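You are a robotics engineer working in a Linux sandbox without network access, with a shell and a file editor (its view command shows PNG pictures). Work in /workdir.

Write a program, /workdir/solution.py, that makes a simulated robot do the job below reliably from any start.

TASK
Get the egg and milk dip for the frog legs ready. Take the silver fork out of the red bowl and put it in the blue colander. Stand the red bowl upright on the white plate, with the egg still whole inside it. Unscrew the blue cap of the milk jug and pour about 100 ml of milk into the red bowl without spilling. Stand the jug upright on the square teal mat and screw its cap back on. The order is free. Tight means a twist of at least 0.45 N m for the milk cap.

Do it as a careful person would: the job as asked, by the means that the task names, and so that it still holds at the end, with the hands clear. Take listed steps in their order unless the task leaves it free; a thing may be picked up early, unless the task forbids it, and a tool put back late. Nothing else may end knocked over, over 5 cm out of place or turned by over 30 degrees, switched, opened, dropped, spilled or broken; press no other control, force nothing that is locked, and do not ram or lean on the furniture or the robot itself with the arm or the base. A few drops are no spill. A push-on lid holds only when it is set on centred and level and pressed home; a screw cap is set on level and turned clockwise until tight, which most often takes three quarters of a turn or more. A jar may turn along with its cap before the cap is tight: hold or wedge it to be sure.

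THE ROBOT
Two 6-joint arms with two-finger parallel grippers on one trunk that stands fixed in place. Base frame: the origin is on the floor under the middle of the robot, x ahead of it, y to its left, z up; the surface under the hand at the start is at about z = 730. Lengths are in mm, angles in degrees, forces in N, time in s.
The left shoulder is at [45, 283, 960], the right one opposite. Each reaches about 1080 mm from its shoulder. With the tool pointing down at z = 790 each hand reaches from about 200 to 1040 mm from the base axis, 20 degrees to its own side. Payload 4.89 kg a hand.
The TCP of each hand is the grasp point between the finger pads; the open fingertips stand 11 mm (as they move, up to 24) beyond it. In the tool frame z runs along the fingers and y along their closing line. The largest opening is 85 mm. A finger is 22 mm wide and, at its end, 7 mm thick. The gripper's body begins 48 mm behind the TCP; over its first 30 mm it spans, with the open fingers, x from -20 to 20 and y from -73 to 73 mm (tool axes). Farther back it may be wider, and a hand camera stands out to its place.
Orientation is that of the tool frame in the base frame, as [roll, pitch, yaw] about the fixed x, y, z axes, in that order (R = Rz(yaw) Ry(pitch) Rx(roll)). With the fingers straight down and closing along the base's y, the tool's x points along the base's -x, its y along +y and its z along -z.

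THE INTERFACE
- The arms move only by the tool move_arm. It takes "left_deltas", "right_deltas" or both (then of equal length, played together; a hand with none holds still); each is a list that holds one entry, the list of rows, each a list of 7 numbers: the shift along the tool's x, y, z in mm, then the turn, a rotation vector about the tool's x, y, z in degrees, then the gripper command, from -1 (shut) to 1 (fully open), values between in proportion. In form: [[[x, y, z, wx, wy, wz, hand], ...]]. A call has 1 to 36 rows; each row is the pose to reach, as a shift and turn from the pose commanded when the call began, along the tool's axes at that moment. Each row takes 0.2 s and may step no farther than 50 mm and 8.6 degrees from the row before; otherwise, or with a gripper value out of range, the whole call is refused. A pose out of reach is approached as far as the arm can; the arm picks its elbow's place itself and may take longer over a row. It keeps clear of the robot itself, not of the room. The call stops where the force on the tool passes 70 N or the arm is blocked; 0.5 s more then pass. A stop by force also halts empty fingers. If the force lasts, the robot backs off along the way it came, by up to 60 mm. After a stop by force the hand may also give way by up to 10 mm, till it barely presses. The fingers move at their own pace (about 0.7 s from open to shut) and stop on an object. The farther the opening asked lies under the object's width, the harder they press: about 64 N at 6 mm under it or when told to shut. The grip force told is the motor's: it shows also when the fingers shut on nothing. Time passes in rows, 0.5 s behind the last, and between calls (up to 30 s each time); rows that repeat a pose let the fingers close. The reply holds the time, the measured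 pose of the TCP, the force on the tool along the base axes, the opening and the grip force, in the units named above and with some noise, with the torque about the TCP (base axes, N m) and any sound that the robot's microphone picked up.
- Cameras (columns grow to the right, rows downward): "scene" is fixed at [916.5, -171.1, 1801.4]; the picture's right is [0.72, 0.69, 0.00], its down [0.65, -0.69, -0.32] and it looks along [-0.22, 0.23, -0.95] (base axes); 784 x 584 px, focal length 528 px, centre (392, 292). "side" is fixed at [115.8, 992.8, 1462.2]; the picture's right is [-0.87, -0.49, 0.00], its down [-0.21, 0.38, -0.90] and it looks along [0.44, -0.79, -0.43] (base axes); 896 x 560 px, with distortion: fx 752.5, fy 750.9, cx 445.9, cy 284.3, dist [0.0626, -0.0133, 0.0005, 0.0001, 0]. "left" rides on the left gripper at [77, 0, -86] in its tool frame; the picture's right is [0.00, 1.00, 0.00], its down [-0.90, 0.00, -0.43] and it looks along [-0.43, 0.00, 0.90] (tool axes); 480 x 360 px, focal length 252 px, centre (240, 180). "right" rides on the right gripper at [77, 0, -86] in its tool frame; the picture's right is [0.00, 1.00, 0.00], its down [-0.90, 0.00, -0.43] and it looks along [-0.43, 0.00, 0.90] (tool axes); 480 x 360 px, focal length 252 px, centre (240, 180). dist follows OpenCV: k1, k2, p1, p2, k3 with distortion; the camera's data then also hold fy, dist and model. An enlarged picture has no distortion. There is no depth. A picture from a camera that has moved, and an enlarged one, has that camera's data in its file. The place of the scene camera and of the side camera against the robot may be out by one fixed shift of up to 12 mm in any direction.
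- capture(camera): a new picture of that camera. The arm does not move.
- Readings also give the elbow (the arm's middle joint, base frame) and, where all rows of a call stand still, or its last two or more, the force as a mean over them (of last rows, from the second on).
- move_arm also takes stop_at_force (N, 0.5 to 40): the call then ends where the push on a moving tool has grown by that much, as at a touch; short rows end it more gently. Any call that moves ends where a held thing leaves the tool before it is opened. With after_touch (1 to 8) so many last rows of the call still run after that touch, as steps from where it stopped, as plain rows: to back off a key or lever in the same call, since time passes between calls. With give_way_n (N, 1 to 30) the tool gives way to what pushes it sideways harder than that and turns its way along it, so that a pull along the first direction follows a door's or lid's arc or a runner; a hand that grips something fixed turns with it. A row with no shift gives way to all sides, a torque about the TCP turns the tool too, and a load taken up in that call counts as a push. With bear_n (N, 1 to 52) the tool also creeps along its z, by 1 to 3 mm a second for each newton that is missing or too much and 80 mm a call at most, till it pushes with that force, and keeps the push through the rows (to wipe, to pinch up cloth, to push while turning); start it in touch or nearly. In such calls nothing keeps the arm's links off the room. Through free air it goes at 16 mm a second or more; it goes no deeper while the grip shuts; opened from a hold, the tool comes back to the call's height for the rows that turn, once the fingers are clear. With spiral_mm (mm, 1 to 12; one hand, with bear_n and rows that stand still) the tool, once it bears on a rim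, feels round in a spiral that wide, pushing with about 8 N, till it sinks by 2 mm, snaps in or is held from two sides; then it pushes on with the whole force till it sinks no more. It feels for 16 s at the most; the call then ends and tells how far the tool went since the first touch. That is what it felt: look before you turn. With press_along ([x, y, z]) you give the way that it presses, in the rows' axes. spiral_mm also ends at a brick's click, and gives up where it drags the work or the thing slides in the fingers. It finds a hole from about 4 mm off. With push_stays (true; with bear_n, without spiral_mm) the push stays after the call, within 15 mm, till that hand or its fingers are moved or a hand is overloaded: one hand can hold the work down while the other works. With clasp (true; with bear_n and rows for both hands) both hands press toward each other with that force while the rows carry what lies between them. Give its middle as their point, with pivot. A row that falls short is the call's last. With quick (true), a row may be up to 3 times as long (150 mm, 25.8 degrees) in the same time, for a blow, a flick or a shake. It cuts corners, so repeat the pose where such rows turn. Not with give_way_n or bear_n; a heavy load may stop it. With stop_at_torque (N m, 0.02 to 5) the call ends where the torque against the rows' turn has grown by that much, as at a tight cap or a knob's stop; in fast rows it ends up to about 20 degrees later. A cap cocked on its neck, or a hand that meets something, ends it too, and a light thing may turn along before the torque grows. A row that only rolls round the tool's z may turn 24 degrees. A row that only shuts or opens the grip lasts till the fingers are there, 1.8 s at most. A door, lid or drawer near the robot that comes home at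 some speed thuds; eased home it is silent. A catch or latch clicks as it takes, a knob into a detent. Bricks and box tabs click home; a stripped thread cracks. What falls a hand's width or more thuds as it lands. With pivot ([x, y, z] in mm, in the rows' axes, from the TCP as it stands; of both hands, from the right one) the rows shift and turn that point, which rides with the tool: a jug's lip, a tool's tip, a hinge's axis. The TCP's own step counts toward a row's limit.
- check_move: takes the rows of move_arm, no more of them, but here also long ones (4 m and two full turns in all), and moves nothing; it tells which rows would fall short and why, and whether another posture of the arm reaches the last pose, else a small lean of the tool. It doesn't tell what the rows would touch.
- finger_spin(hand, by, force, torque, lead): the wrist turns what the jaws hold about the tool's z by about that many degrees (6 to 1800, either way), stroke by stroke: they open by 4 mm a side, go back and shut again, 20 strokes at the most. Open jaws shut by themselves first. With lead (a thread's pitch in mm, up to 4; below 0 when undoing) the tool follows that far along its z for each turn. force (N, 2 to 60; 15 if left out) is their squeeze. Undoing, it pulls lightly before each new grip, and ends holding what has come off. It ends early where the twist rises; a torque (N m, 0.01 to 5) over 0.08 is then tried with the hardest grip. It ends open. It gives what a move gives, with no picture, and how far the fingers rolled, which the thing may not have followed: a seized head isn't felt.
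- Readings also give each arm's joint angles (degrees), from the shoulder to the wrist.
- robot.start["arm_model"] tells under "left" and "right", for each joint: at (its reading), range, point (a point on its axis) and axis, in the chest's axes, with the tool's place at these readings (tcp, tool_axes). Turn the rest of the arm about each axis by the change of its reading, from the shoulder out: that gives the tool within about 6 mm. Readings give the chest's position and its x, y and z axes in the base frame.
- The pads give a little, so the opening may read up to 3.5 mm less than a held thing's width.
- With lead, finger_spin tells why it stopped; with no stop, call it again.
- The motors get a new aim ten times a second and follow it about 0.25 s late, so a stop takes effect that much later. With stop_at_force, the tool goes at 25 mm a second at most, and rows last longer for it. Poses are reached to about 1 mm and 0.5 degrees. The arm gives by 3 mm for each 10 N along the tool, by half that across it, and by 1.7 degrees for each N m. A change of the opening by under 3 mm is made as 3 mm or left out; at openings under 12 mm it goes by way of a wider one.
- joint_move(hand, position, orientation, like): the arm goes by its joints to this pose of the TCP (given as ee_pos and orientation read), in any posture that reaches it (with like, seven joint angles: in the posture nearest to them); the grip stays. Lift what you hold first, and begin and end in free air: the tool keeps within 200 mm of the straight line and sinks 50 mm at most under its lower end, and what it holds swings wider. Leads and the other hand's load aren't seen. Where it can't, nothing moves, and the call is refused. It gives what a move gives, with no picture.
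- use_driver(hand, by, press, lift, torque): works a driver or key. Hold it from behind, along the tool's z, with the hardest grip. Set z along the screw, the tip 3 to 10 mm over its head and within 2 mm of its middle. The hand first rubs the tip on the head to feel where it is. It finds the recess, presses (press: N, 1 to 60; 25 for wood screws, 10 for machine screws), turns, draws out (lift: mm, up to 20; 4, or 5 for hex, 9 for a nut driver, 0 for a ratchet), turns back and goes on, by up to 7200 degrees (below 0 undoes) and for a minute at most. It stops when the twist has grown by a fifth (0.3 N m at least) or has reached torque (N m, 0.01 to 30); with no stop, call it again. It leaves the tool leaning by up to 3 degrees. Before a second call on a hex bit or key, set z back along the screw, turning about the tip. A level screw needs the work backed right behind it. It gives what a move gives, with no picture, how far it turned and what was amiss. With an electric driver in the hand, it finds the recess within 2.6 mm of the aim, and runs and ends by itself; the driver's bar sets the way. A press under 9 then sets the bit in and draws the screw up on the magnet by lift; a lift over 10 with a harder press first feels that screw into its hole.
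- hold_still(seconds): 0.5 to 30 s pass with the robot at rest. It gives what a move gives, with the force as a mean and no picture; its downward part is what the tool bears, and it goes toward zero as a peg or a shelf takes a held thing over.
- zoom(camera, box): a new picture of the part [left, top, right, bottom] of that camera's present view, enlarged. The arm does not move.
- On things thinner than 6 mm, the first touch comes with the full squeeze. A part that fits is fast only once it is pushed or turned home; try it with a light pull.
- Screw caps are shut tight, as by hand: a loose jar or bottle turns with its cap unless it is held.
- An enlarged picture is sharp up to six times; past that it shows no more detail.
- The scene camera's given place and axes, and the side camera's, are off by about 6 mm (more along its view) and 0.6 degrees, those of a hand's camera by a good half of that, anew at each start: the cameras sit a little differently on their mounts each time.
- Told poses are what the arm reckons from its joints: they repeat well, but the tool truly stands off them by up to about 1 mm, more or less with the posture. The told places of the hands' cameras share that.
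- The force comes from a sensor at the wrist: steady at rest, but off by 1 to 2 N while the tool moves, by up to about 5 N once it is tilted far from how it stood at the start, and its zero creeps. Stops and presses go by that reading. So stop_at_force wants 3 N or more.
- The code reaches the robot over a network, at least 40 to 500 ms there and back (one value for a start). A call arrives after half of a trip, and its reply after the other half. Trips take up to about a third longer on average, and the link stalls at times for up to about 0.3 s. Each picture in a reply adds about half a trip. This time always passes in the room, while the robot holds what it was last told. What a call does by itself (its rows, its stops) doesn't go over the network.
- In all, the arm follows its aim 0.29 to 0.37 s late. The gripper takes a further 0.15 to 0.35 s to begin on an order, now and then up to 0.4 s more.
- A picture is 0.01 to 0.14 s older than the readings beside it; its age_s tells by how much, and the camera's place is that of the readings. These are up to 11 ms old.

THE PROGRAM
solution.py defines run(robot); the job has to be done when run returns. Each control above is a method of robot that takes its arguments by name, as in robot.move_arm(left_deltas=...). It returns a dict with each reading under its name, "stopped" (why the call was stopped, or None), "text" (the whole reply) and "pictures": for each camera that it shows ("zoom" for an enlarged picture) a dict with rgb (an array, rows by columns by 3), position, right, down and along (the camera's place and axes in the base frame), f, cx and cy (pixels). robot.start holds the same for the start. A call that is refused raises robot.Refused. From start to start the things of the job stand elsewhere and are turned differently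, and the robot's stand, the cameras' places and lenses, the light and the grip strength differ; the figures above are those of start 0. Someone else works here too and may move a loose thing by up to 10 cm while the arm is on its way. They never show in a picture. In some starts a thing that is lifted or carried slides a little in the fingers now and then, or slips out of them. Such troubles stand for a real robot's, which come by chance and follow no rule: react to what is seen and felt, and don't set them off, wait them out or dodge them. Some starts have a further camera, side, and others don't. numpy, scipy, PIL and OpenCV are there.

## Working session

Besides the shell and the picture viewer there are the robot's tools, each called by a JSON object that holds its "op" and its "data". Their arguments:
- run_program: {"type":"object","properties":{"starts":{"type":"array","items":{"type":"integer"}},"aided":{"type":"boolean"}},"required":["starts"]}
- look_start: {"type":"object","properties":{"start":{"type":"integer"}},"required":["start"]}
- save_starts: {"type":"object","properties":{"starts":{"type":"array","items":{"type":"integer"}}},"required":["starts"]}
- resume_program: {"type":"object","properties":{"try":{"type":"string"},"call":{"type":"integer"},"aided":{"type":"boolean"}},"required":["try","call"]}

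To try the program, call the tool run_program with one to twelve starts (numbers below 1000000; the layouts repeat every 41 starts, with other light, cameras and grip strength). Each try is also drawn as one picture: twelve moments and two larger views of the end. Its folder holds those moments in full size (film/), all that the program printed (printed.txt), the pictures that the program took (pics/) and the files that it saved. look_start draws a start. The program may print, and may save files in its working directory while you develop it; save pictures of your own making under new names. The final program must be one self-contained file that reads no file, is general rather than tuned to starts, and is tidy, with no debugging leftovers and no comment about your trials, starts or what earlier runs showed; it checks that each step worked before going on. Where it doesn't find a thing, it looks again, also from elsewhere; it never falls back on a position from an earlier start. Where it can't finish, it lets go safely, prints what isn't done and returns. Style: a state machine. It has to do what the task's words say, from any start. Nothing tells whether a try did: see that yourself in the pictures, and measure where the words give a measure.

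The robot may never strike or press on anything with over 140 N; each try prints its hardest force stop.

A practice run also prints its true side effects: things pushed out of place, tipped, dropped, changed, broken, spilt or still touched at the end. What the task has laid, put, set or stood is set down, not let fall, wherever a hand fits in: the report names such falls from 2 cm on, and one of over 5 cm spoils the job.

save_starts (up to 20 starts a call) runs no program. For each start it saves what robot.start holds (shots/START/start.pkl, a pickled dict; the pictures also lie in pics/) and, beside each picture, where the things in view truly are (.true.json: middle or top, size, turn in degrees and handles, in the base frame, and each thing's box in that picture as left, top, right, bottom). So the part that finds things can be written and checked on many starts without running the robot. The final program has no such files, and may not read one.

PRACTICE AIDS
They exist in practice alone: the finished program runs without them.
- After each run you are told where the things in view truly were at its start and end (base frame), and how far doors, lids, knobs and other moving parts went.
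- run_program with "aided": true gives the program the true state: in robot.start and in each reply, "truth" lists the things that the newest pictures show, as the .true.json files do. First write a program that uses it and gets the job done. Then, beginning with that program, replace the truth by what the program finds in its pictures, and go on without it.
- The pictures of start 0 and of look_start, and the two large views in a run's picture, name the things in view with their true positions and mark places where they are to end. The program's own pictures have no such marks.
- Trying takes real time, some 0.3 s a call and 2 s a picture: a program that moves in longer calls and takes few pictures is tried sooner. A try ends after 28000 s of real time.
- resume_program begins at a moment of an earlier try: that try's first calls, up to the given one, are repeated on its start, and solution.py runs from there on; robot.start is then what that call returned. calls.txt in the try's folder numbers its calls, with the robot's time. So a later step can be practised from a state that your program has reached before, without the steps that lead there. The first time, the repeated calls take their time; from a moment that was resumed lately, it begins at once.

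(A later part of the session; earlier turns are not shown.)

```bash
cd /workdir/dev; cat src/30_shapes.py src/40_parts.py
```

```text
# ---------------------------------------------------------------- finding things by their outline

def rounded(angles, squareness):
    """Radius of a rounded unit square at these angles; at squareness 2 it is a circle."""
    return np.linalg.norm(heading(angles), ord=squareness, axis=-1) ** -1.0


def sections(profile, squareness=2, count=240):
    """Closed level curves through a profile of (radius, height)."""
    angles = np.linspace(0, 360, count, endpoint=False)
    curve = heading(angles) * rounded(angles, squareness)[:, None]
    marks = np.arange(0, len(profile) - 0.9, 0.25)
    radii, heights = (np.interp(marks, range(len(profile)), values) for values in zip(*profile))
    return [r * curve + z * UP for r, z in zip(radii, heights)]


class Shape:
    """An upright thing as level cross-sections round its foot; the first one is what shows best from above."""

    def __init__(self, name, colour, curves, squareness=2):
        self.name, self.colour, self.squareness = name, colour, squareness
        self.points = np.concatenate(curves)
        self.sides = unit(np.concatenate([np.roll(c, -1, axis=0) - np.roll(c, 1, axis=0) for c in curves]))
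        self.radius, _, self.top = self.points[0]

    def outline(self, view, place):
        """Points of the outline in this view, relative to the foot, and their outward normals in the picture."""
        foot, R = place.p, place.R
        spokes = view.project(foot + self.points @ R.T)
        spokes -= spokes.mean(0)
        sector = np.floor(np.arctan2(spokes[:, 1], spokes[:, 0]) * 45 / math.pi)
        order = np.lexsort((np.linalg.norm(spokes, axis=1), sector))
        outermost = order[np.append(np.diff(sector[order]) > 0, True)]
        points, sides = self.points[outermost] @ R.T, self.sides[outermost] @ R.T
        normals = unit(view.project(foot + points + 0.1 * sides) - view.project(foot + points) + 1e-9)[:, ::-1] * [1, -1]
        return points, normals * np.sign(np.sum(normals * spokes[outermost], 1))[:, None]


def jug_curves():
    """The jug with its handle along x: a rounded square with one corner cut away behind the handle's bar."""
    profile = [(19, 248), (19, 227), (28.5, 212), (43, 199), (47, 175), (48.5, 140), (48.5, 120), (48.5, 8)]
    curves = [curve @ turn(UP, 45).T for curve in sections(profile, 4, 120)]
    for curve in curves:
        curve[:, 0] = np.minimum(curve[:, 0], np.interp(curve[0, 2], (134, 152), (62, 21)))
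    return curves + [point + sections([(BAR_RADIUS, 0)], count=24)[0] for point in BAR]


BAR_RADIUS = 7.7
BAR = np.array([[np.interp(h, (135, 155, 190, 200, 208, 215), (48, 51, 50, 46, 40, 28)), 0, h] for h in range(140, 216, 3)])
BOWL = Shape("red bowl", red, sections([(68.5, 76), (68, 66), (66.3, 63), (62, 12.5), (52, 6)]))
COLANDER = Shape("blue colander", blue, sections([(117, 100), (118.5, 92), (107, 87), (95, 41), (79, 23), (61, 5)]))
PLATE = Shape("white plate", white, sections([(99.6, 24)]))
MAT = Shape("teal mat", teal, sections([(62.5, 3)], 24), 24)
FORK = Shape("silver fork", plain, [np.array([[12.0, 8, 0], [-70, 5, 0], [-155, 11, 0], [-155, -11, 0], [-70, -5, 0], [12, -8, 0]])])
JUG = Shape("milk jug", white, jug_curves(), 4)
CAP = Shape("jug's cap", deep_blue, sections([(21.5, 250.5), (21.5, 236)]))
MOUTH = Shape("jug's mouth", dark, sections([(16.0, 248)]))


@dataclass
class Sighting:
    foot: np.ndarray
    yaw: float = 0.0
    score: float = 0.0


def edges(view, colour, pixels, normals, reach):
    """Along each normal, within reach: where the colour falls off (or the plain picture changes) most, and by how much."""
    step = max(0.4, reach / 24)
    offsets = np.arange(-reach - 4 * step, reach + 4.5 * step, step)
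    profile = view.sample(colour, pixels[:, None] + normals[:, None] * offsets[:, None])
    fall = profile[:, :-6] - profile[:, 6:]
    if colour is plain:
        fall = 1.5 * np.linalg.norm(fall, axis=-1)
    best = 1 + np.argmax(fall[:, 1:-1] * (1 - 0.3 * (offsets[4:-4] / reach) ** 2), axis=1)
    a, b, c = (fall[np.arange(len(pixels)), best + k] for k in (-1, 0, 1))
    fine = np.clip((c - a) / np.maximum(2 * (2 * b - a - c), 1e-6), -1, 1)
    return offsets[best + 3] + fine * step, np.maximum(b, 0) * view.shows(pixels, 2)


def fit(view, shape, foot, yaw=0.0, reach=12.0):
    """Pulls the shape's outline onto the edges in the picture, from up to reach mm away."""
    foot = np.array(foot, float)
    for share, colour in ((1.0, shape.colour), (0.6, shape.colour), (0.3, shape.colour), (0.15, plain), (0.1, plain)):
        points, normals = shape.outline(view, slanted(foot, yaw))
        pixels = view.project(foot + points)
        span = max(2.5, reach * share * view.scale(foot + points[0]))
        offset, strength = edges(view, colour, pixels, normals, span)
        ways = [*np.eye(3), np.cross(UP, points) * (shape.squareness > 2) * math.radians(1)]
        slopes = np.column_stack([np.sum((view.project(foot + points + way) - pixels) * normals, 1) for way in ways])
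        step = np.zeros(4)
        for _ in range(5):
            weight = np.minimum(strength, 0.4) / (1 + ((offset - slopes @ step) / (0.3 * span)) ** 2)
            step = np.linalg.solve(slopes.T @ (slopes * weight[:, None]) + 0.02 * np.eye(4), slopes.T @ (offset * weight))
        foot, yaw = foot + np.clip(step[:3], -3 * reach, 3 * reach), yaw + step[3]
    near = np.abs(offset - slopes @ step) < max(1.0, 0.02 * shape.radius * view.scale(foot))
    inside = view.sample(shape.colour, pixels - normals * max(2.0, 3.0 * view.scale(foot)))
    return Sighting(foot, yaw, float(np.mean(near * np.minimum(strength / 0.15, 1) * np.minimum(inside / 0.4, 1))))


def grounded(view, shape, seen, heights):
    """The sighting slid along its line of sight into that range of heights; it is void if its size belies that."""
    top = seen.foot + shape.top * UP
    slid = view.on_plane(view.project(top), np.clip(seen.foot[2], min(heights), max(heights)) + shape.top)
    leeway = 0.05 + 0.7 / (shape.radius * view.scale(top))
    sized = np.linalg.norm(slid - top) < leeway * np.linalg.norm(top - view.pose.p)
    return Sighting(slid - shape.top * UP, seen.yaw, seen.score * sized)


def find(view, shape, heights, near=None, within=170.0):
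    """The best match of the shape with its foot at or between these heights, round near or over the whole table."""
    step = shape.radius / 14
    reach = within + shape.radius
    low, high = ((150, -750), (1200, 750)) if near is None else (near[:2] - reach, near[:2] + reach)
    x, y = np.mgrid[-24:25, -24:25] * step
    peaks = []
    for z in heights:
        grid = level_grid(low, high, z + shape.top, step)
        colour, seen = view.from_above(shape.colour, grid)
        for yaw in (np.arange(0.0, 90.0, 15.0) if shape.squareness > 2 else [0.0]):
            size = np.hypot(x, y) / shape.radius / rounded(np.degrees(np.arctan2(y, x)) - yaw, shape.squareness)
            inner, outer = (size > 0.72) & (size < 0.98), (size > 1.02) & (size < 1.2)
            match = cv2.filter2D(colour * seen, -1, inner / inner.sum() - outer / outer.sum(), borderType=cv2.BORDER_CONSTANT)
            tips = np.argwhere((match == cv2.dilate(match, np.ones((15, 15)))) & (match > 0.12))
            peaks += [(match[i, j], grid[i, j] - shape.top * UP, yaw) for i, j in tips]
    peaks.sort(key=lambda peak: -peak[0])
    found = [grounded(view, shape, fit(view, shape, foot, yaw, max(0.2 * shape.radius, 6)), heights) for _, foot, yaw in peaks[:6]]
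    return max(found, key=lambda seen: seen.score, default=Sighting(np.zeros(3)))


def calibrate(views, points, z):
    """A hand camera's mount, from where one point at height z seemed to be from several sides; the point; the misfit."""
    seemed = np.array([view.pose.inverse() @ point for view, point in zip(views, points)])

    def mount(values):
        return Pose(values[:3], Rotation.from_rotvec(values[3:6], degrees=True).as_matrix())

    def misfit(values):
        seen = np.array([(view.pose @ mount(values)).inverse() @ at_height(values[6:], z) for view in views])
        return np.column_stack([(seen / seen[:, 2:] * seemed[:, 2:] - seemed)[:, :2], (seen - seemed)[:, 2] / 3])

    start = np.append(np.zeros(6), np.mean(points, axis=0)[:2])
    spread = np.array([3.0, 3.0, 5.0, 0.35, 0.35, 0.35])
    values = least_squares(lambda v: np.append(misfit(v) / 0.5, v[:6] / spread), start).x
    return mount(values), at_height(values[6:], z), np.abs(misfit(values)).max()


# ---------------------------------------------------------------- the jug's handle, the fork, the egg and the milk

FORK_TILT = 34.0
HANDLE = np.array([50.0, 0.0, 182.0])


def jug_match(view, jug):
    """How well the picture's edges match the outline of the jug in that pose and the two sides of its handle's bar."""
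    scale = view.scale(jug @ (180 * UP))

    def edged(points, normals, full):
        offset, strength = edges(view, plain, view.project(points), normals, 3 * scale)
        return np.minimum(strength / full, 1) / (1 + (offset / scale / 2) ** 2)

    bar = jug @ BAR
    across = BAR_RADIUS * unit(np.cross(np.gradient(bar, axis=0), bar - view.pose.p))
    normals = unit(view.project(bar + across) - view.project(bar))
    sides = np.minimum(edged(bar + across, normals, 0.08), edged(bar - across, normals, 0.08))
    points, normals = JUG.outline(view, jug)
    return edged(jug.p + points, normals, 0.25).mean() + 0.5 * sides.mean()


def handle_bearing(view, foot):
    """Which way the standing jug's handle points; None if that is unclear."""
    yaws = np.arange(-180.0, 180.0, 2.0)
    scores = np.array([jug_match(view, slanted(foot, yaw)) for yaw in yaws])
    best = yaws[np.argmax(scores)]
    return best if scores.max() > 0.08 + scores[np.abs(wrap(yaws - best)) > 25].max() else None


def jug_in_fingers(view, jug):
    """The pose of the jug that hangs by its handle, in case it has swung or slid down in the fingers."""
    poses = [jug @ slanted(HANDLE, 0.0, swing) @ SAME.moved(-HANDLE - slide * UP)
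             for swing in swings(1.5, 30) for slide in (0, 4, 8, 12, 16)]
    scores = [jug_match(view, pose) for pose in poses]
    return poses[int(np.argmax(scores))] if max(scores) > scores[0] + 0.2 else jug


def fork_along(view, colour, points, bearings, tilt):
    """Of the lines through these points, the one along which the fork's handle stands out and hides that colour; or None."""
    outward = heading(bearings) * math.cos(math.radians(tilt)) + UP * math.sin(math.radians(tilt))
    marks = np.linspace(-45, 20, 22)
    middle = points[:, None] + outward[:, None] * marks[:, None]
    half = np.interp(marks, (-45, 20), (5.0, 7.0))[:, None] * heading(bearings + 90)[:, None]
    a, b, c, d = (view.sample(plain, view.project(middle + share * half)) for share in (-1.5, -0.5, 0.5, 1.5))
    left, across, right = (np.linalg.norm(step, axis=-1) for step in (a - b, b - c, c - d))
    contrast = np.clip((np.minimum(left, right) - across) / 0.1, 0, 1)
    scores = np.mean(contrast * (1 - view.sample(colour, view.project(middle))), axis=1)
    if scores.max() < 0.3:
        return None
    best = (scores > 0.85 * scores.max()) & (np.linalg.norm(points - points[np.argmax(scores)], axis=1) < 10)
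    return slanted(points[best].mean(0), bearing(outward[best].mean(0)), tilt)


def fork_in_bowl(view, bowl):
    """The fork's pose where it leans on the bowl's rim, with x toward the end of its handle; or None."""
    rim, skew = (grid.ravel() for grid in np.meshgrid(np.arange(0.0, 360.0, 1.0), np.arange(-40.0, 41.0, 2.5)))
    return fork_along(view, red, bowl + 67 * heading(rim) + 79 * UP, rim + skew, FORK_TILT)


def fork_in_colander(view, colander):
    out, rim, skew = (grid.ravel() for grid in np.meshgrid((40.0, 55.0), np.arange(0.0, 360.0, 2.0), np.arange(-45.0, 46.0, 3.0)))
    return fork_along(view, blue, colander + out[:, None] * heading(rim) + 30 * UP, rim + skew, 0.0)


def egg_in_bowl(view, bowl):
    """Where the egg lies in the bowl, seen from above before there is milk; or None."""
    grid = level_grid(bowl - 62, bowl + 62, bowl[2] + 27, 2.0)
    pale = (view.from_above(milky, grid)[0] > 0.55) & (np.linalg.norm(grid[..., :2] - bowl[:2], axis=-1) < 60)
    depth = 2.0 * cv2.distanceTransform(pale.astype(np.uint8), cv2.DIST_L2, 3)
    return grid[np.unravel_index(np.argmax(depth), depth.shape)] if depth.max() > 14 else None


def milk_level(view, bowl):
    """How high over the bowl's foot the milk stands on the far wall; 0 where there is no pool."""
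    far = heading(bearing(bowl - view.pose.p) + np.arange(-56.0, 57.0, 2.0))[:, None]
    heights = np.arange(45.0, -4.0, -0.2)
    wall = np.interp(heights, (5, 76), (53.5, 64.5))[:, None] * far + heights[:, None] * UP
    pale = view.sample(milky, view.project(bowl + wall))
    rise = pale[:, 10:] - pale[:, :-10]
    pooled = np.minimum.accumulate(cv2.blur(pale, (15, 1))[:, ::-1], axis=1)[:, ::-1][:, 10:] > 0.4
    at = np.argmax(rise * pooled, axis=1)
    levels = np.where((rise * pooled).max(1) > 0.2, heights[at + 5], 0.0)
    return float(np.percentile(levels, 40))
```

```bash
cd /workdir/dev; cat src/50_arm.py src/60_cell.py
```

```text
# ---------------------------------------------------------------- the arms

CAMERA = Pose(np.array([77.0, 0.0, -86.0]), turn([0, 1, 0], -25.46) @ turn(UP, 90))
JOINT_RANGE = np.array([(-170, 170), (-95, 112), (12, 164), (-66, 273), (15, 165), (-175, 175)])
CRUISE = 1090.0
WIDE_OPEN = 85.0


class Trouble(Exception):
    """A step went wrong; looking again and retrying may mend it."""


class Blocked(Trouble):
    """An arm didn't get where it was sent; another pose may do."""


def posture(side, pose):
    """Joint angles, and balls (x, y, z, radius) from the elbow to the fingers; None where the pose is out of reach."""
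    x, y, z = pose.R.T
    shoulder, hand = np.array([60.0, 420.0 * side, 960.0]), pose.p - 242 * z
    if apart(hand, shoulder) < 170:
        return None
    swing = bearing(hand - shoulder) + side * math.degrees(math.asin(134 / apart(hand, shoulder)))
    ahead, inward = heading(swing), -side * heading(swing + 90)
    lean = math.atan2(-z @ ahead, -z[2])
    link = math.cos(lean) * ahead - math.sin(lean) * UP
    wrist = hand - 100 * link - 134 * inward
    out, high = (wrist - shoulder) @ ahead, wrist[2] - shoulder[2]
    cosine = (out ** 2 + high ** 2 - 425 ** 2 - 392 ** 2) / (2 * 425 * 392)
    if abs(cosine) > 1:
        return None
    bend = math.acos(cosine)
    lift = math.atan2(out, high) - math.atan2(392 * math.sin(bend), 425 + 392 * cosine)
    roll = -side * math.atan2(x @ np.cross(link, z), -x @ link)
    joints = np.array([-side * swing, *np.degrees([lift, bend, lift + bend - lean, math.acos(np.clip(z @ inward, -1, 1)), roll])])
    elbow = shoulder + 425 * (math.sin(lift) * ahead + math.cos(lift) * UP)
    parts = [(shoulder + 138 * inward, elbow + 138 * inward, 60, 7), (elbow, wrist, 52, 8), (wrist, wrist + 190 * inward, 48, 5),
             (hand - 100 * link, hand + 20 * link, 48, 4), (hand - 20 * z, pose.p - 100 * z, 44, 5),
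             (pose.p - 60 * z - 45 * y, pose.p - 60 * z + 45 * y, 26, 3), (pose @ CAMERA.p, pose @ CAMERA.p - 15 * z, 28, 2),
             (pose.p - 20 * z, pose.p, 22, 2)]
    return joints, np.concatenate([np.column_stack([np.linspace(a, b, n), np.full(n, r)]) for a, b, r, n in parts])


def between(balls, others):
    """The narrowest gap between two sets of balls."""
    return np.min(np.linalg.norm(balls[:, None, :3] - others[:, :3], axis=2) - balls[:, 3:] - others[:, 3])


def beside(balls, foot, radius, height):
    """The narrowest gap between the balls and an upright cylinder."""
    gaps = np.array([np.linalg.norm(balls[:, :2] - foot[:2], axis=1) - radius, balls[:, 2] - foot[2] - height])
    return np.min(np.linalg.norm(np.maximum(gaps, 0), axis=0) + np.minimum(gaps.max(0), 0) - balls[:, 3])


def aimed(target, yaw, pitch, distance):
    """The tool pose from which the camera sees the target clear of the fingers, along that bearing and pitch."""
    sight = tool(yaw, pitch)
    R = sight @ turn([0, 1, 0], 8.0)
    return Pose(target - distance * sight[:, 2] - R @ CAMERA.p, R)


def line(start, goal, spin=0.0, bulge=0.0):
    """The way between two poses as a function of 0..1; it may spin further about the tool's z, and bulge forward."""
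    return lambda t: start.toward(goal, t).moved([4 * bulge * t * (1 - t), 0, 0]) @ Pose(np.zeros(3), turn(UP, spin * t))


def through(poses):
    """The way through these poses, straight from each to the next."""
    def way(t):
        leg = min(int(t * (len(poses) - 1)), len(poses) - 2)
        return poses[leg].toward(poses[leg + 1], t * (len(poses) - 1) - leg)
    return way


def steps(way, count=13):
    return [way(t) for t in np.linspace(0, 1, count)]


class Link:
    """The robot's controls, keeping the newest readings."""

    def __init__(self, robot):
        self.robot = robot
        self.readings = dict(robot.start)

    def call(self, control, **arguments):
        try:
            reply = getattr(self.robot, control)(**arguments)
        except self.robot.Refused as refusal:
            raise Blocked(f"{control} was refused: {refusal}") from refusal
        self.readings.update(reply)
        return reply

    def wait(self, seconds):
        self.call("hold_still", seconds=seconds)


class Camera:
    """A camera; mount is its true place relative to the told one."""

    def __init__(self, link, name):
        self.link, self.name = link, name
        self.mount = SAME
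        self.whole = self.look()

    def placed(self, told):
        return told @ self.mount

    def view(self, picture):
        view = View(picture)
        view.pose = self.placed(view.pose)
        return view

    def look(self):
        return self.view(self.link.call("capture", camera=self.name)["pictures"][self.name])

    def zoom(self, point, radius):
        """An enlarged picture of what lies within radius of the point."""
        size = np.array([self.whole.width, self.whole.height])
        half = size / 2 * np.clip(2 * radius * self.whole.scale(point) / size[1], 1 / 6, 1)
        middle = np.clip(self.whole.project(point), half, size - half)
        box = np.round([*(middle - half), *(middle + half)]).astype(int).tolist()
        return self.view(self.link.call("zoom", camera=self.name, box=box)["pictures"]["zoom"])


class Arm(Camera):
    """An arm with its gripper and its camera; side is 1 on the left and -1 on the right."""

    def __init__(self, link, name, side):
        super().__init__(link, name)
        self.side = side
        self.opening = self.width
        self.load = None
        self.load_width = 0.0
        self.grasp = self.taken_from = SAME

    @property
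    def pose(self):
        readings = self.link.readings
        return Pose(np.array(readings[self.name + "_ee_pos"], float),
                    Rotation.from_euler("xyz", readings[self.name + "_orientation"], degrees=True).as_matrix())

    @property
    def width(self):
        return self.link.readings[self.name + "_grip_width"]

    @property
    def rest(self):
        return Pose(np.array([360.0, 520.0 * self.side, 1170.0]), tool(30.0 * self.side))

    def facing(self, point):
        """The bearing along which the arm reaches that point with a straight wrist."""
        out = point[:2] - [60.0, 420.0 * self.side]
        return bearing(out) + self.side * math.degrees(math.asin(134 / max(np.linalg.norm(out), 200)))

    def placed(self, told):
        return Pose(self.pose.p, told.R @ CAMERA.R.T) @ CAMERA @ self.mount

    def zoom(self, point, radius):
        self.whole.pose = self.pose @ CAMERA @ self.mount
        return super().zoom(point, radius)

    def play(self, poses, **options):
        """One call through these poses; tells why it stopped, if it did."""
        here = self.pose.inverse()
        moves = [here @ pose for pose in poses]
        hand = float(np.clip(2 * self.opening / WIDE_OPEN - 1, -1, 1))
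        rows = [[*move.p.tolist(), *Rotation.from_matrix(move.R).as_rotvec(degrees=True).tolist(), hand] for move in moves]
        stopped = self.link.call("move_arm", **{self.name + "_deltas": [rows]}, **options)["stopped"]
        if self.load is not None and not self.holds():
            raise Trouble(f"the {self.load.name} slipped out of the fingers")
        return stopped

    def follow(self, way, speed=200.0):
        """Moves along a way, easing in and out, at up to speed mm/s and a sixth as many degrees a second."""
        marks, poses = np.linspace(0, 1, 41), steps(way, 41)
        gaps = np.array([a.gap(b) for a, b in zip(poses, poses[1:])])
        effort = np.append(0, np.cumsum(np.maximum(gaps[:, 0], 6 * gaps[:, 1]) / (0.2 * speed) + 1e-9))
        calls = math.ceil(effort[-1] / 30)
        rows = math.ceil(effort[-1] / calls) + 3
        progress = np.cumsum(np.minimum(np.minimum(np.arange(rows) + 1, rows - np.arange(rows)), 4))
        for call in range(calls):
            shares = np.interp((call + progress / progress[-1]) / calls * effort[-1], effort, marks)
            stopped = self.play([way(share) for share in (*shares, shares[-1])])
            if stopped:
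                raise Blocked(f"the {self.name} arm was stopped: {stopped}")
        distance, angle = self.pose.gap(way(1.0))
        if distance > 8 or angle > 4:
            raise Blocked(f"the {self.name} arm fell short by {distance:.0f} mm and {angle:.0f} degrees")

    def go(self, goal, speed=200.0):
        self.follow(line(self.pose, goal), speed)

    def feel(self, goal, force, step=3.0):
        """Moves slowly toward the goal till something pushes back; tells how far short of it that was."""
        rows = int(np.clip(self.pose.gap(goal)[0] / step, 2, 36))
        stopped = self.play(steps(line(self.pose, goal), rows + 1)[1:], stop_at_force=force)
        return self.pose.gap(goal)[0] if stopped else 0.0

    def reach(self, goal, opening):
        """Brings the fingers, that far open, round what they are to take, gently over the last stretch."""
        self.opening = opening
        self.go(goal.back(55.0), 100.0)
        if self.feel(goal, 5.0, 4.0) > 4:
            raise Trouble("the fingers met something on their way in")

    def grip(self, opening):
        self.opening = opening
        self.play([self.pose] * 3)

    def take(self, shape, place, width):
        """Shuts on the thing at that place, which is to be that wide between the fingers."""
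        self.grip(0.0)
        if abs(self.width - width) > 2 + 0.1 * width:
            raise Trouble(f"the fingers shut to {self.width:.0f} mm and missed the {shape.name}")
        self.load, self.load_width = shape, self.width
        self.grasp, self.taken_from = self.pose.inverse() @ place, place

    def holds(self):
        return self.load is not None and self.width > 0.7 * self.load_width - 1

    @property
    def place(self):
        """The load's pose."""
        return self.pose @ self.grasp

    def putting(self, place):
        """The tool pose that brings the load to that place."""
        return place @ self.grasp.inverse()

    def regard(self, camera, shape):
        """Looks with that camera how the load sits in the fingers, in case it has slid."""
        place = self.place
        seen = fit(camera.zoom(place.p + shape.top * UP, 1.5 * shape.radius), shape, place.p, reach=15.0)
        if seen.score > 0.4:
            self.grasp = self.pose.inverse() @ Pose(seen.foot, place.R)

    def lower(self, place, force):
        """Sets the load down at that place by touch; tells how much higher than expected it came to rest."""
        self.go(self.putting(place.moved(28 * UP)), 80.0)
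        self.feel(self.putting(place.moved(-10 * UP)), force, 2.0)
        return self.place.p[2] - place.p[2]

    def spin(self, **options):
        """Turns what is between the jaws stroke by stroke; tells why that ended and how far the fingers rolled."""
        reply = self.link.call("finger_spin", hand=self.name, **options)
        self.opening = self.width
        return reply["stopped"] or "no stop", abs(reply["fingers rolled"])

    def let_go(self, opening):
        self.load = None
        self.grip(opening)

    def balls(self, pose):
        """The arm with its load as balls, in that pose."""
        found = posture(self.side, pose)
        balls = found[1] if found else np.append(pose.p, 100.0)[None]
        if self.load is None:
            return balls
        points = (pose @ self.grasp) @ self.load.points[::len(self.load.points) // 150 + 1]
        return np.vstack([balls, np.column_stack([points, np.zeros(len(points))])])

    def slack(self, poses):
        """The least that any joint has left to its limit on a way through these poses, in degrees."""
        postures = [posture(self.side, pose) for pose in poses]
        if any(found is None for found in postures):
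            return -math.inf
        joints = np.array([found[0] for found in postures])
        if np.abs(np.diff(joints, axis=0)).max(initial=0) > 150:
            return -math.inf
        return np.minimum(joints - JOINT_RANGE[:, 0], JOINT_RANGE[:, 1] - joints).min()

    def route(self, goal, height=CRUISE):
        """Three ways that suit the joints: up to that height, across, and down to the goal."""
        start, end = self.raised(self.pose, height), self.raised(goal, height)
        spins = (0.0,) if self.load in (BOWL, JUG) else (0.0, 360.0, -360.0)
        ways = [line(start, end, spin, bulge) for spin in spins for bulge in (0.0, 80.0, 160.0)]
        across = next((way for way in ways if self.slack(steps(way)) > 2), ways[0])
        return line(self.pose, start), across, line(end, goal)

    def travel(self, goal, speed=230.0, height=CRUISE):
        if max(self.pose.gap(goal)) < 3:
            return
        if self.load is None:
            self.opening = WIDE_OPEN
        for way in self.route(goal, height):
            if max(way(0.0).gap(way(0.5))) > 0.5:
                self.follow(way, speed)

    def raised(self, pose, height):
        """The pose at about that height or above, drawn in toward the shoulder as far as the reach demands."""
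        if pose.p[2] > height - 25:
            return pose
        high = Pose(at_height(pose.p, height), pose.R)
        inward = unit([60.0 - pose.p[0], 420.0 * self.side - pose.p[1], 0.0])
        return next((high.moved(d * inward) for d in range(0, 100, 10) if self.slack([high.moved(d * inward)]) > 0), high)


# ---------------------------------------------------------------- the table and what stands on it

MAT_TOP = TABLE + 4
PLATE_WELL = TABLE + 6
HEIGHTS = {BOWL: (TABLE, TABLE + 50, TABLE + 100, TABLE + 150), COLANDER: (TABLE,), PLATE: (TABLE,), MAT: (TABLE,),
           CAP: (TABLE, MAT_TOP + 4), MOUTH: (TABLE, MAT_TOP)}
SURE = {BOWL: 0.5, COLANDER: 0.5, PLATE: 0.45, MAT: 0.3, CAP: 0.5, MOUTH: 0.55}
ROBOT_PARTS = ((np.zeros(3), 100.0, 2000.0), (np.array([-3000.0, 0.0, 0.0]), 3180.0, 830.0))


class Cell:
    """Keeps track of where things stand, and picks poses and viewpoints that leave the arms room."""

    def __init__(self, robot):
        self.link = Link(robot)
        self.left, self.right = Arm(self.link, "left", 1), Arm(self.link, "right", -1)
        self.scene = Camera(self.link, "scene")
        self.at = {}
        self.blocked = 0

    def room(self, arm, poses, near=(), meanwhile=()):
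        """The arm's narrowest gap in these poses, but for the things it is to come near; a joint's degree counts as 3 mm."""
        slack = arm.slack(poses)
        if slack < 0:
            return slack
        other = self.left if arm is self.right else self.right
        balls = np.vstack([arm.balls(pose) for pose in poses])
        things = [(at_height(foot, 0), max(shape.radius, 60), foot[2] + shape.top)
                  for shape, foot in self.at.items() if shape not in near]
        return min(3 * slack, *(beside(balls, *cylinder) for cylinder in (*ROBOT_PARTS, *things)),
                   *(between(balls, other.balls(pose)) for pose in (other.pose, *meanwhile)))

    def room_to(self, arm, goal, near=(), meanwhile=()):
        """The room at that goal, provided that the joints allow the route there."""
        room = self.room(arm, [goal], near, meanwhile)
        return room if room < 0 or arm.slack([pose for way in arm.route(goal) for pose in steps(way)]) > -1 else -1.0

    def roomiest(self, options, room, enough=35.0):
        """The first option that leaves enough room, or else the one that leaves most; a later one after each blocked try."""
        usable = []
        for option in options:
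            gap = min(room(option), enough)
            if gap > 5:
                usable.append((gap, option))
            if sum(gap == enough for gap, _ in usable) > self.blocked:
                break
        if not usable:
            raise Trouble("no pose leaves the arm room")
        return sorted(usable, key=lambda entry: -entry[0])[min(self.blocked, len(usable) - 1)][1]

    def vantage(self, arm, point, distance, pitch=80.0, aside=0.0):
        yaw = arm.facing(point) + aside
        options = (aimed(point, yaw + swing, pitch - drop, distance) for drop in (0, 10, 20, 30) for swing in swings(25, 75))
        return self.roomiest(options, lambda pose: self.room_to(arm, pose))

    def glance(self, camera, shape, within=25.0):
        """The thing's place as the camera sees it now near its last one, which is then updated; or None."""
        foot = self.at[shape]
        seen = find(camera.zoom(foot + shape.top * UP, 1.15 * shape.radius + within), shape, HEIGHTS[shape], foot, within)
        if seen.score < SURE[shape]:
            return None
        self.at[shape] = seen.foot
        return seen.foot

    def still_there(self, camera, shape):
        """The thing's place by a last look before the fingers go in."""
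        before = self.at[shape]
        foot = self.glance(camera, shape, 20.0)
        if foot is None or apart(foot, before) > 12:
            raise Trouble(f"the {shape.name} is no longer where it was")
        return foot

    def was_moved(self, shape):
        """Whether the scene camera shows the thing away from its last place, which is then updated."""
        foot = self.at[shape]
        now = self.glance(self.scene, shape, 130.0)
        if now is None or apart(now, foot) < 15:
            self.at[shape] = foot
        return self.at[shape] is not foot

    def sweep(self, arm):
        """Pictures of the whole table: from the scene camera, then from the hand in several places."""
        arm.travel(arm.rest)
        yield self.scene.look()
        for x, y in ((450, 250), (450, -150), (750, -150), (750, 250)):
            arm.travel(self.vantage(arm, np.array([x, y * arm.side, TABLE + 100]), 450.0, 65.0))
            yield arm.look()

    def search(self, arm, shape):
        for view in self.sweep(arm):
            seen = find(view, shape, HEIGHTS[shape])
            if seen.score > SURE[shape]:
                self.at[shape] = seen.foot
                return
        raise Trouble(f"the {shape.name} is nowhere to be seen")

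    def locate(self, arm, shape, pitch=80.0):
        """Where the thing stands now, seen from near by with that hand's camera, which stays there."""
        for aside in (0.0, 0.0, 50.0, -50.0):
            if shape not in self.at:
                self.search(arm, shape)
            guess = self.at[shape]
            arm.travel(self.vantage(arm, guess + shape.top * UP, 180.0 + 1.4 * shape.radius, pitch, aside))
            foot = self.glance(arm, shape, 35.0)
            if foot is not None and apart(foot, guess) < 35:
                return foot
            seen = find(arm.look(), shape, HEIGHTS[shape], guess)
            if seen.score > SURE[shape]:
                self.at[shape] = seen.foot
            elif aside:
                self.search(arm, shape)
        raise Trouble(f"the {shape.name} can't be made out")

    def align(self, arm, shape):
        """Finds how the hand's camera really sits on its mount by looking at one thing from four sides."""
        top = self.locate(arm, shape) + shape.top * UP
        views, points = [], []
        for aside, distance in ((-100.0, 300.0), (-35.0, 420.0), (35.0, 300.0), (100.0, 420.0)):
            arm.travel(self.vantage(arm, top, distance, 75.0, aside))
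            view = arm.zoom(top, 1.5 * shape.radius)
            seen = find(view, shape, HEIGHTS[shape], top, 25.0)
            if seen.score > 0.6:
                views.append(view)
                points.append(fit(view, shape, seen.foot, seen.yaw).foot + shape.top * UP)
        mount, point, misfit = calibrate(views, points, top[2]) if len(views) > 2 else (SAME, top, math.inf)
        if misfit > 2.5:
            raise Trouble(f"the views of the {shape.name} don't agree")
        arm.mount = arm.mount @ mount
        self.at[shape] = point - shape.top * UP
```

```bash
cd /workdir/dev; cat src/70_job.py
```

```text
# ---------------------------------------------------------------- the job

MILK = 100.0
LIP = np.array([-18.0, 0.0, 248.0])
WAIT_TILT, FIRST_TILT, LAST_TILT = 60.0, 84.0, 112.0
JUG_CARRY = 860.0
CAP_GRIP = 257.5
CAP_TORQUE = 0.75
THREAD_PITCH = 3.5
TRIES = 5


def millilitres(level):
    """How much milk the bowl holds round the egg at that level."""
    return float(np.interp(level, (0, 13, 20.2, 45), (0, 22, 82, 330)))


def rim_grip(bowl, side, roll):
    """The tool on the bowl's rim at that bearing, leaning as the wall does."""
    return Pose(bowl + 65.5 * heading(side) + 72 * UP, tool(side + 180, 83.0, roll))


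def fork_grip(fork, roll):
    return (fork @ Pose(np.zeros(3), tool(180.0, 65.0, roll))).back(9.0)


def cap_grip(jug, yaw, pitch=90.0):
    R = tool(yaw, pitch)
    return Pose(jug + (CAP_GRIP - 21) * UP + (90 - pitch) / 10 * UP - 21 * R[:, 2], R)


def handle_grip(jug):
    """The tool on the handle's bar of a jug in that pose."""
    return jug @ Pose(HANDLE, tool(180.0, 40.0)).back(5.0)


def pouring(bowl, yaw, tilt):
    """The jug tipped toward that bearing with its lip over the bowl, as low as it clears the rim and the table."""
    R = slanted(np.zeros(3), yaw + 180, tilt).R
    offset = -20 * heading(yaw)
    points = (JUG.points - LIP) @ R.T + offset
    floor = np.interp(np.linalg.norm(points[:, :2], axis=1), (75, 115), (bowl[2] + BOWL.top + 18, TABLE + 60))
    return Pose(at_height(bowl + offset, np.max(floor - points[:, 2])) - R @ LIP, R)


def carried(jug):
    """That pose of the jug at the height where it passes over the other things."""
    return jug.moved((JUG_CARRY - (jug @ JUG.points)[:, 2].min()) * UP)


class State(Enum):
    PLAN = auto()
    SURVEY = auto()
    TAKE_BOWL = auto()
    STAND_BOWL = auto()
    TAKE_FORK = auto()
    LAY_FORK = auto()
    TAKE_JUG = auto()
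    STAND_JUG = auto()
    HOLD_JUG = auto()
    UNSCREW = auto()
    POUR = auto()
    RETURN_JUG = auto()
    SCREW_ON = auto()
    REVIEW = auto()
    RECOVER = auto()
    GIVE_UP = auto()
    DONE = auto()


class Goal(Enum):
    BOWL = "the bowl on the plate"
    FORK = "the fork in the colander"
    JUG = "the jug on the mat"
    MILK = "the milk in the bowl"
    CAP = "the cap tight again"


class Job(Cell):
    """The state machine: each state is the method of its name and returns the next state."""

    def __init__(self, robot):
        super().__init__(robot)
        self.done = set()
        self.surveyed = False
        self.jug_top = CAP
        self.setbacks, self.blocks = Counter(), Counter()

    def run(self):
        state = State.PLAN
        while state is not State.DONE:
            self.blocked = self.blocks[state]
            try:
                state = getattr(self, state.name.lower())()
            except Trouble as trouble:
                print(f"{state.name}: {trouble}")
                self.blocks[state] += isinstance(trouble, Blocked)
                self.setbacks[state] += 1
                state = State.RECOVER if self.setbacks[state] < TRIES else State.GIVE_UP
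        missing = [goal.value for goal in Goal if goal not in self.done]
        print("Not done: " + ", ".join(missing) if missing else "The dip is ready.")

    def plan(self):
        """Picks the next step from what is done and what the hands hold."""
        left, right, done = self.left.load, self.right.load, self.done
        if not self.surveyed:
            return State.SURVEY
        if Goal.BOWL not in done:
            return State.STAND_BOWL if right is BOWL else State.TAKE_BOWL
        if Goal.FORK not in done:
            return State.LAY_FORK if FORK in (left, right) else State.TAKE_FORK
        if Goal.JUG not in done and self.jug_top is CAP and right is not JUG:
            return State.STAND_JUG if left is JUG else State.TAKE_JUG
        if Goal.CAP in done:
            return State.REVIEW
        if right is not JUG:
            return State.HOLD_JUG
        if self.jug_top is CAP:
            return State.UNSCREW
        if Goal.MILK not in done:
            return State.POUR
        return State.SCREW_ON if Goal.JUG in done else State.RETURN_JUG

    def survey(self):
        for arm in (self.left, self.right):
            arm.travel(arm.rest)
        view = self.scene.look()
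        for shape in (BOWL, COLANDER, PLATE, MAT, CAP):
            seen = find(view, shape, HEIGHTS[shape])
            if seen.score > SURE[shape]:
                self.at[shape] = seen.foot
        shifts = []
        for arm, shape in ((self.left, MAT), (self.right, PLATE)):
            self.align(arm, shape)
            arm.travel(arm.rest)
            foot = self.at[shape]
            seemed = self.glance(self.scene, shape, 60.0)
            shifts += [] if seemed is None else [foot - seemed]
            self.at[shape] = foot
        if shifts:
            self.scene.mount = self.scene.mount.moved(np.mean(shifts, axis=0) @ view.pose.R)
            self.scene.whole = self.scene.look()
        self.surveyed = True
        return State.PLAN

    # ------------------------------------------------------------ the bowl

    def take_bowl(self):
        arm = self.right
        self.left.travel(self.left.rest)
        bowl = self.locate(arm, BOWL)
        fork = fork_in_bowl(arm.zoom(bowl + 60 * UP, 100.0), bowl)
        sides = [arm.facing(bowl) + 180 + swing for swing in swings(20, 180)]
        options = [(side, roll) for side in sides for roll in (90.0, -90.0)
                   if fork is None or abs(wrap(side - bearing(fork.p - bowl))) > 55]
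        grip = self.roomiest(options, lambda option: self.room(
            arm, [rim_grip(bowl, *option), rim_grip(bowl + 80 * UP, *option)], (BOWL, PLATE)))
        arm.travel(rim_grip(bowl, *grip).back(70.0))
        bowl = self.still_there(arm, BOWL)
        arm.reach(rim_grip(bowl, *grip), 38.0)
        arm.take(BOWL, Pose(bowl, np.eye(3)), 6.4)
        del self.at[BOWL]
        arm.go(arm.pose.moved(75 * UP), 60.0)
        return State.STAND_BOWL

    def stand_bowl(self):
        arm, watcher = self.right, self.left
        if PLATE not in self.at:
            self.search(watcher, PLATE)
        self.was_moved(PLATE)
        hover = at_height(self.at[PLATE], PLATE_WELL + 45)
        poses = (arm.putting(slanted(hover, arm.place.yaw + swing)) for swing in swings(20, 160))
        arm.travel(self.roomiest(poses, lambda pose: self.room(arm, steps(line(arm.pose, pose), 5), (PLATE, COLANDER))),
                   110.0, arm.pose.p[2])
        plate = self.locate(watcher, PLATE, 50.0)
        if apart(plate, hover) > 25:
            watcher.travel(watcher.rest)
            raise Trouble("the plate has been moved")
        arm.regard(watcher, BOWL)
        short = arm.lower(Pose(at_height(plate, PLATE_WELL), arm.place.R), 4.0)
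        if abs(short) > 6:
            raise Trouble(f"the bowl came to rest {short:.0f} mm off the plate's well")
        self.at[BOWL] = arm.place.p
        arm.let_go(32.0)
        arm.go(arm.pose.back(70.0), 100.0)
        bowl = self.glance(watcher, BOWL)
        if bowl is None or apart(bowl, plate) > 10 or abs(bowl[2] - PLATE_WELL) > 6:
            raise Trouble("the bowl doesn't stand in the middle of the plate")
        self.done.add(Goal.BOWL)
        watcher.travel(watcher.rest)
        return State.PLAN

    # ------------------------------------------------------------ the fork

    def take_fork(self):
        self.locate(self.right, COLANDER)
        bowl = self.locate(self.right, BOWL, 88.0)
        view = self.right.zoom(bowl + 60 * UP, 100.0)
        if egg_in_bowl(view, bowl) is None:
            print("The egg isn't to be seen in the bowl.")
        fork = fork_in_bowl(view, bowl)
        if fork is None:
            raise Trouble("the fork isn't to be seen in the bowl")
        fork = fork @ SAME.moved([20.0, 0.0, 0.0])
        arm = self.right
        roll = self.roomiest((0.0, 180.0), lambda roll: self.room(arm, [fork_grip(fork, roll)], (BOWL, PLATE)))
        arm.travel(fork_grip(fork, roll).back(70.0))
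        fork = fork.moved(at_height(self.still_there(arm, BOWL) - bowl, 0))
        arm.reach(fork_grip(fork, roll), 38.0)
        arm.take(FORK, fork, 14.0)
        arm.go(arm.pose.moved(120 * UP), 80.0)
        return State.LAY_FORK

    def lay_fork(self):
        arm = self.right
        self.was_moved(COLANDER)
        colander = self.at[COLANDER]
        poses = (arm.putting(slanted(colander + 68 * heading(side) + 57 * UP, side, tilt))
                 for tilt in (11.0, 5.0) for side in 195 + swings(15, 165))
        pose = self.roomiest(poses, lambda pose: self.room(arm, [pose.back(110.0), pose], (COLANDER,)), 15.0)
        arm.travel(pose.back(110.0), 150.0)
        if self.was_moved(COLANDER):
            raise Trouble("the colander has been moved")
        arm.go(pose.back(45.0), 100.0)
        if arm.feel(pose, 5.5) > 30:
            raise Trouble("the fork met something above the colander's bottom")
        arm.let_go(30.0)
        arm.go(arm.pose.back(90.0), 100.0)
        colander = self.locate(arm, COLANDER)
        if fork_in_colander(arm.zoom(colander + 35 * UP, 110.0), colander) is None:
            raise Trouble("the fork isn't to be seen in the colander")
        self.done.add(Goal.FORK)
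        arm.travel(arm.rest)
        return State.PLAN

    # ------------------------------------------------------------ the jug

    def find_jug(self):
        """The standing jug's pose with x toward its handle, by the left hand's camera."""
        for pitch in (80.0, 65.0, 50.0):
            foot = self.locate(self.left, self.jug_top, pitch)
            yaw = handle_bearing(self.left.zoom(foot + 170 * UP, 110.0), foot)
            if yaw is not None:
                return slanted(foot, yaw)
        raise Trouble("the jug's handle can't be made out")

    def jug_places(self):
        """The poses of the jug on the mat that leave the right hand most room at the handle."""
        arm, mat = self.right, at_height(self.at[MAT], MAT_TOP)
        places = [slanted(mat, arm.facing(mat) + 180 + swing) for swing in swings(15, 75)]
        rooms = [self.room(arm, [handle_grip(place).back(70.0), handle_grip(place)], (MAT,)) for place in places]
        return [place for place, room in zip(places, rooms) if room >= min(30.0, max(rooms) - 5)]

    def check_jug_on_mat(self):
        arm, jug = self.left, self.at[self.jug_top]
        arm.travel(self.vantage(arm, jug + 70 * UP, 420.0, 52.0))
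        mat = self.glance(arm, MAT, 110.0)
        if mat is None or apart(jug, mat) > 20:
            raise Trouble("the jug doesn't stand on the middle of the mat")
        self.done.add(Goal.JUG)

    def take_jug(self):
        arm = self.left
        self.right.travel(self.right.rest)
        jug = self.find_jug()
        options = [(arm.facing(jug.p) + swing, pitch) for pitch in (70.0, 60.0, 50.0) for swing in swings(20, 60)]
        grip = self.roomiest(options, lambda option: self.room(
            arm, [cap_grip(jug.p, *option), cap_grip(jug.p + 60 * UP, *option)], (CAP,)), 15.0)
        arm.travel(cap_grip(jug.p, *grip).back(85.0))
        jug = Pose(self.still_there(arm, CAP), jug.R)
        arm.reach(cap_grip(jug.p, *grip), 70.0)
        arm.take(JUG, jug, 42.8)
        del self.at[CAP]
        arm.go(arm.pose.moved(60 * UP), 60.0)
        return State.STAND_JUG

    def stand_jug(self):
        arm = self.left
        if MAT not in self.at:
            self.search(self.right, MAT)
        self.was_moved(MAT)
        start = arm.place

        def route(place, rise, aside):
            goal = Pose(at_height(place.p, TABLE + rise), place.R)
            first = Pose(at_height(start.p, TABLE + rise), start.R)
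            via = first.toward(goal, 0.5).moved(aside * np.cross(UP, heading(bearing(goal.p - first.p))))
            return [arm.putting(pose) for pose in (first, via, goal)]

        places = self.jug_places()
        routes = (route(place, rise, aside) for rise in (60.0, 130.0) for place in places for aside in swings(50, 150))
        way = self.roomiest(routes, lambda way: self.room(arm, steps(through(way), 15)), 12.0)
        arm.go(way[0], 80.0)
        arm.follow(through(way), 110.0)
        if self.was_moved(MAT):
            raise Trouble("the mat has been moved")
        self.set_jug_down(arm, 70.0)
        self.check_jug_on_mat()
        return State.PLAN

    def set_jug_down(self, arm, opening):
        short = arm.lower(Pose(at_height(self.at[MAT], MAT_TOP), arm.place.R), 3.0)
        if not -9 < short < 25:
            raise Trouble(f"the jug came to rest {short:.0f} mm off the mat")
        self.at[self.jug_top] = at_height(arm.place.p, MAT_TOP)
        arm.let_go(opening)
        arm.go(arm.pose.back(70.0), 100.0)

    def hold_jug(self):
        arm = self.right
        jug = self.find_jug()
        grip = handle_grip(jug)
        if self.room(arm, steps(line(arm.pose, grip.back(70.0)), 7) + [grip], (self.jug_top,)) < 5:
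            if self.jug_top is CAP:
                self.done.discard(Goal.JUG)
            raise Trouble("the jug's handle is out of the right hand's reach")
        arm.go(grip.back(70.0))
        jug = Pose(self.still_there(self.left, self.jug_top), jug.R)
        arm.reach(handle_grip(jug), 47.0)
        arm.take(JUG, jug, 15.7)
        return State.PLAN

    def over_cap(self, jug):
        """The left hand's grip on the cap from straight above."""
        arm = self.left
        grips = (cap_grip(jug, arm.facing(jug) + swing) for swing in swings(30, 90))
        return self.roomiest(grips, lambda grip: self.room(arm, [grip.back(85.0)], (CAP, MOUTH)))

    def unscrew(self):
        arm = self.left
        grip = self.over_cap(self.locate(arm, CAP))
        arm.travel(grip.back(85.0))
        jug = self.still_there(arm, CAP)
        arm.reach(Pose(jug + CAP_GRIP * UP, grip.R), 62.0)
        stop, _ = arm.spin(by=-720.0, force=50.0, lead=-THREAD_PITCH)
        if "come off" not in stop:
            raise Trouble(f"the cap didn't come off: {stop}")
        arm.take(CAP, Pose(arm.pose.p - CAP_GRIP * UP, np.eye(3)), 42.8)
        self.at[MOUTH], self.jug_top = self.at.pop(CAP), MOUTH
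        arm.go(arm.pose.back(60.0), 50.0)
        self.locate(arm, MOUTH, 88.0)
        return State.PLAN

    def carry_jug(self, goal):
        """Brings the open jug by its handle to that pose, over the other things."""
        arm = self.right
        start = arm.place
        arm.go(arm.putting(carried(start)), 80.0)
        arm.follow(lambda t: arm.putting(carried(start.toward(goal, t))), 110.0)
        self.regard_jug()

    def regard_jug(self):
        arm = self.right
        arm.grasp = arm.pose.inverse() @ jug_in_fingers(arm.look(), arm.place)

    def pour(self):
        arm, watcher = self.right, self.left
        watcher.travel(watcher.rest)
        self.was_moved(BOWL)
        bowl = self.at[BOWL]
        self.at.pop(MOUTH, None)
        self.done.discard(Goal.JUG)

        def tipping(yaw):
            return [arm.putting(pouring(bowl, yaw, tilt)) for tilt in (WAIT_TILT, FIRST_TILT, 95.0, LAST_TILT)]

        yaws = [yaw for yaw in arm.facing(bowl) + swings(10, 90) if -10 < yaw < 100]
        yaw = self.roomiest(yaws, lambda yaw: self.room(arm, tipping(yaw), (BOWL, PLATE, MAT)))
        self.carry_jug(pouring(bowl, yaw, WAIT_TILT))
        posts = (aimed(bowl + 40 * UP, yaw - 90 + swing, pitch, distance)
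                 for distance in (400.0, 480.0) for pitch in (48.0, 56.0) for swing in swings(15, 60))
        watcher.travel(self.roomiest(posts, lambda post: self.room_to(watcher, post, meanwhile=(*tipping(yaw), arm.pose))))
        if self.glance(watcher, BOWL, 110.0) is None or apart(self.at[BOWL], bowl) > 25:
            raise Trouble("the bowl isn't under the jug")
        bowl = self.still_there(watcher, BOWL)
        try:
            self.dose(bowl, yaw)
        finally:
            if arm.holds():
                self.tip(bowl, yaw, WAIT_TILT, 90.0)
        self.done.add(Goal.MILK)
        watcher.travel(watcher.rest)
        return State.PLAN

    def tip(self, bowl, yaw, tilt, speed):
        arm = self.right
        now = math.degrees(math.acos(arm.place.R[2, 2]))
        off = arm.place.p - pouring(bowl, yaw, now).p
        arm.follow(lambda t: arm.putting(pouring(bowl, yaw, now + t * (tilt - now)).moved((1 - t) * off)), speed)

    def dose(self, bowl, yaw):
        """Tips the jug bit by bit while the left camera gauges the milk; tips it back for each exact reading."""
        def gauge():
            view = self.left.zoom(bowl + 40 * UP, 90.0)
            seen = fit(view, BOWL, bowl, reach=6.0)
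            if seen.score < 0.3 or apart(seen.foot, bowl) > 12:
                raise Trouble("the bowl is no longer under the jug")
            return millilitres(milk_level(view, bowl)), self.link.readings["time"]

        tilt = FIRST_TILT
        volume, then = gauge()
        while volume < MILK - 7:
            self.tip(bowl, yaw, tilt, 60.0)
            flow = 0.0
            while volume + 1.5 * flow < MILK - 3:
                if flow < 5:
                    tilt += 0.4 if volume else 0.8
                    if tilt > LAST_TILT:
                        raise Trouble(f"the jug gave only {volume:.0f} ml")
                    self.right.play([self.right.putting(pouring(bowl, yaw, tilt))])
                else:
                    self.link.wait(0.5)
                before, earlier = volume, then
                volume, then = gauge()
                flow = (volume - before) / (then - earlier)
            self.tip(bowl, yaw, tilt - 10, 120.0)
            self.link.wait(4.0)
            volume, then = gauge()
            tilt -= 0.4
        print(f"Poured about {volume:.0f} ml.")

    def return_jug(self):
        arm = self.right
        self.left.travel(self.left.rest)
        self.at.pop(MOUTH, None)
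        self.was_moved(MAT)
        self.carry_jug(self.jug_places()[0])
        if self.was_moved(MAT):
            raise Trouble("the mat has been moved")
        self.set_jug_down(arm, 47.0)
        self.check_jug_on_mat()
        return State.PLAN

    def screw_on(self):
        arm = self.left
        if arm.load is not CAP:
            raise Trouble("the cap isn't in the hand")
        jug = self.locate(arm, MOUTH, 88.0)
        arm.travel(self.over_cap(jug).back(85.0))
        arm.regard(arm, CAP)
        short = arm.lower(Pose(jug + 3 * UP, arm.place.R), 5.0)
        if abs(short) > 5:
            raise Trouble(f"the cap came to rest {short:.0f} mm off its seat")
        arm.load = None
        self.at[CAP], self.jug_top = self.at.pop(MOUTH), CAP
        stop, rolled = arm.spin(by=900.0, force=40.0, lead=THREAD_PITCH, torque=CAP_TORQUE)
        arm.let_go(65.0)
        arm.go(arm.pose.back(70.0), 100.0)
        if "torque asked for" not in stop or rolled < 120:
            raise Trouble(f"the cap didn't run down its thread: {rolled:.0f} degrees, {stop}")
        self.right.let_go(47.0)
        self.right.go(self.right.pose.back(70.0), 100.0)
        if self.locate(arm, CAP)[2] > MAT_TOP + 2:
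            raise Trouble("the cap stands too high")
        self.done.add(Goal.CAP)
        return State.PLAN

    # ------------------------------------------------------------ the end, and setbacks

    def review(self):
        """With the hands clear, looks whether the bowl and the jug still stand where they belong."""
        for arm in (self.left, self.right):
            arm.travel(arm.rest)
        for goal, shapes in ((Goal.BOWL, (BOWL, PLATE)), (Goal.JUG, (CAP, MAT))):
            for shape in shapes:
                self.was_moved(shape)
            if apart(*(self.at[shape] for shape in shapes)) > 25:
                self.done.discard(goal)
                raise Trouble(f"no longer true: {goal.value}")
        return State.DONE

    def recover(self):
        """Frees and withdraws the empty hands."""
        for arm in (self.left, self.right):
            if not arm.holds():
                arm.let_go(max(arm.width + 15, 40.0))
                if arm.pose.p[2] < CRUISE - 40:
                    arm.go(arm.pose.back(50.0), 80.0)
                arm.travel(arm.rest)
        return State.PLAN

    def give_up(self):
        """Puts back what the hands hold where they took it, and clears them away."""
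        for arm in (self.right, self.left):
            with suppress(Trouble):
                if arm.holds():
                    if max(arm.place.gap(arm.taken_from)) > 10:
                        arm.travel(arm.putting(arm.taken_from.moved(40 * UP)), 110.0)
                    arm.lower(arm.taken_from, 4.0)
                arm.let_go(arm.width + 20)
                arm.go(arm.pose.back(50.0), 80.0)
            with suppress(Trouble):
                arm.travel(arm.rest)
        return State.DONE


def run(robot):
    Job(robot).run()
```

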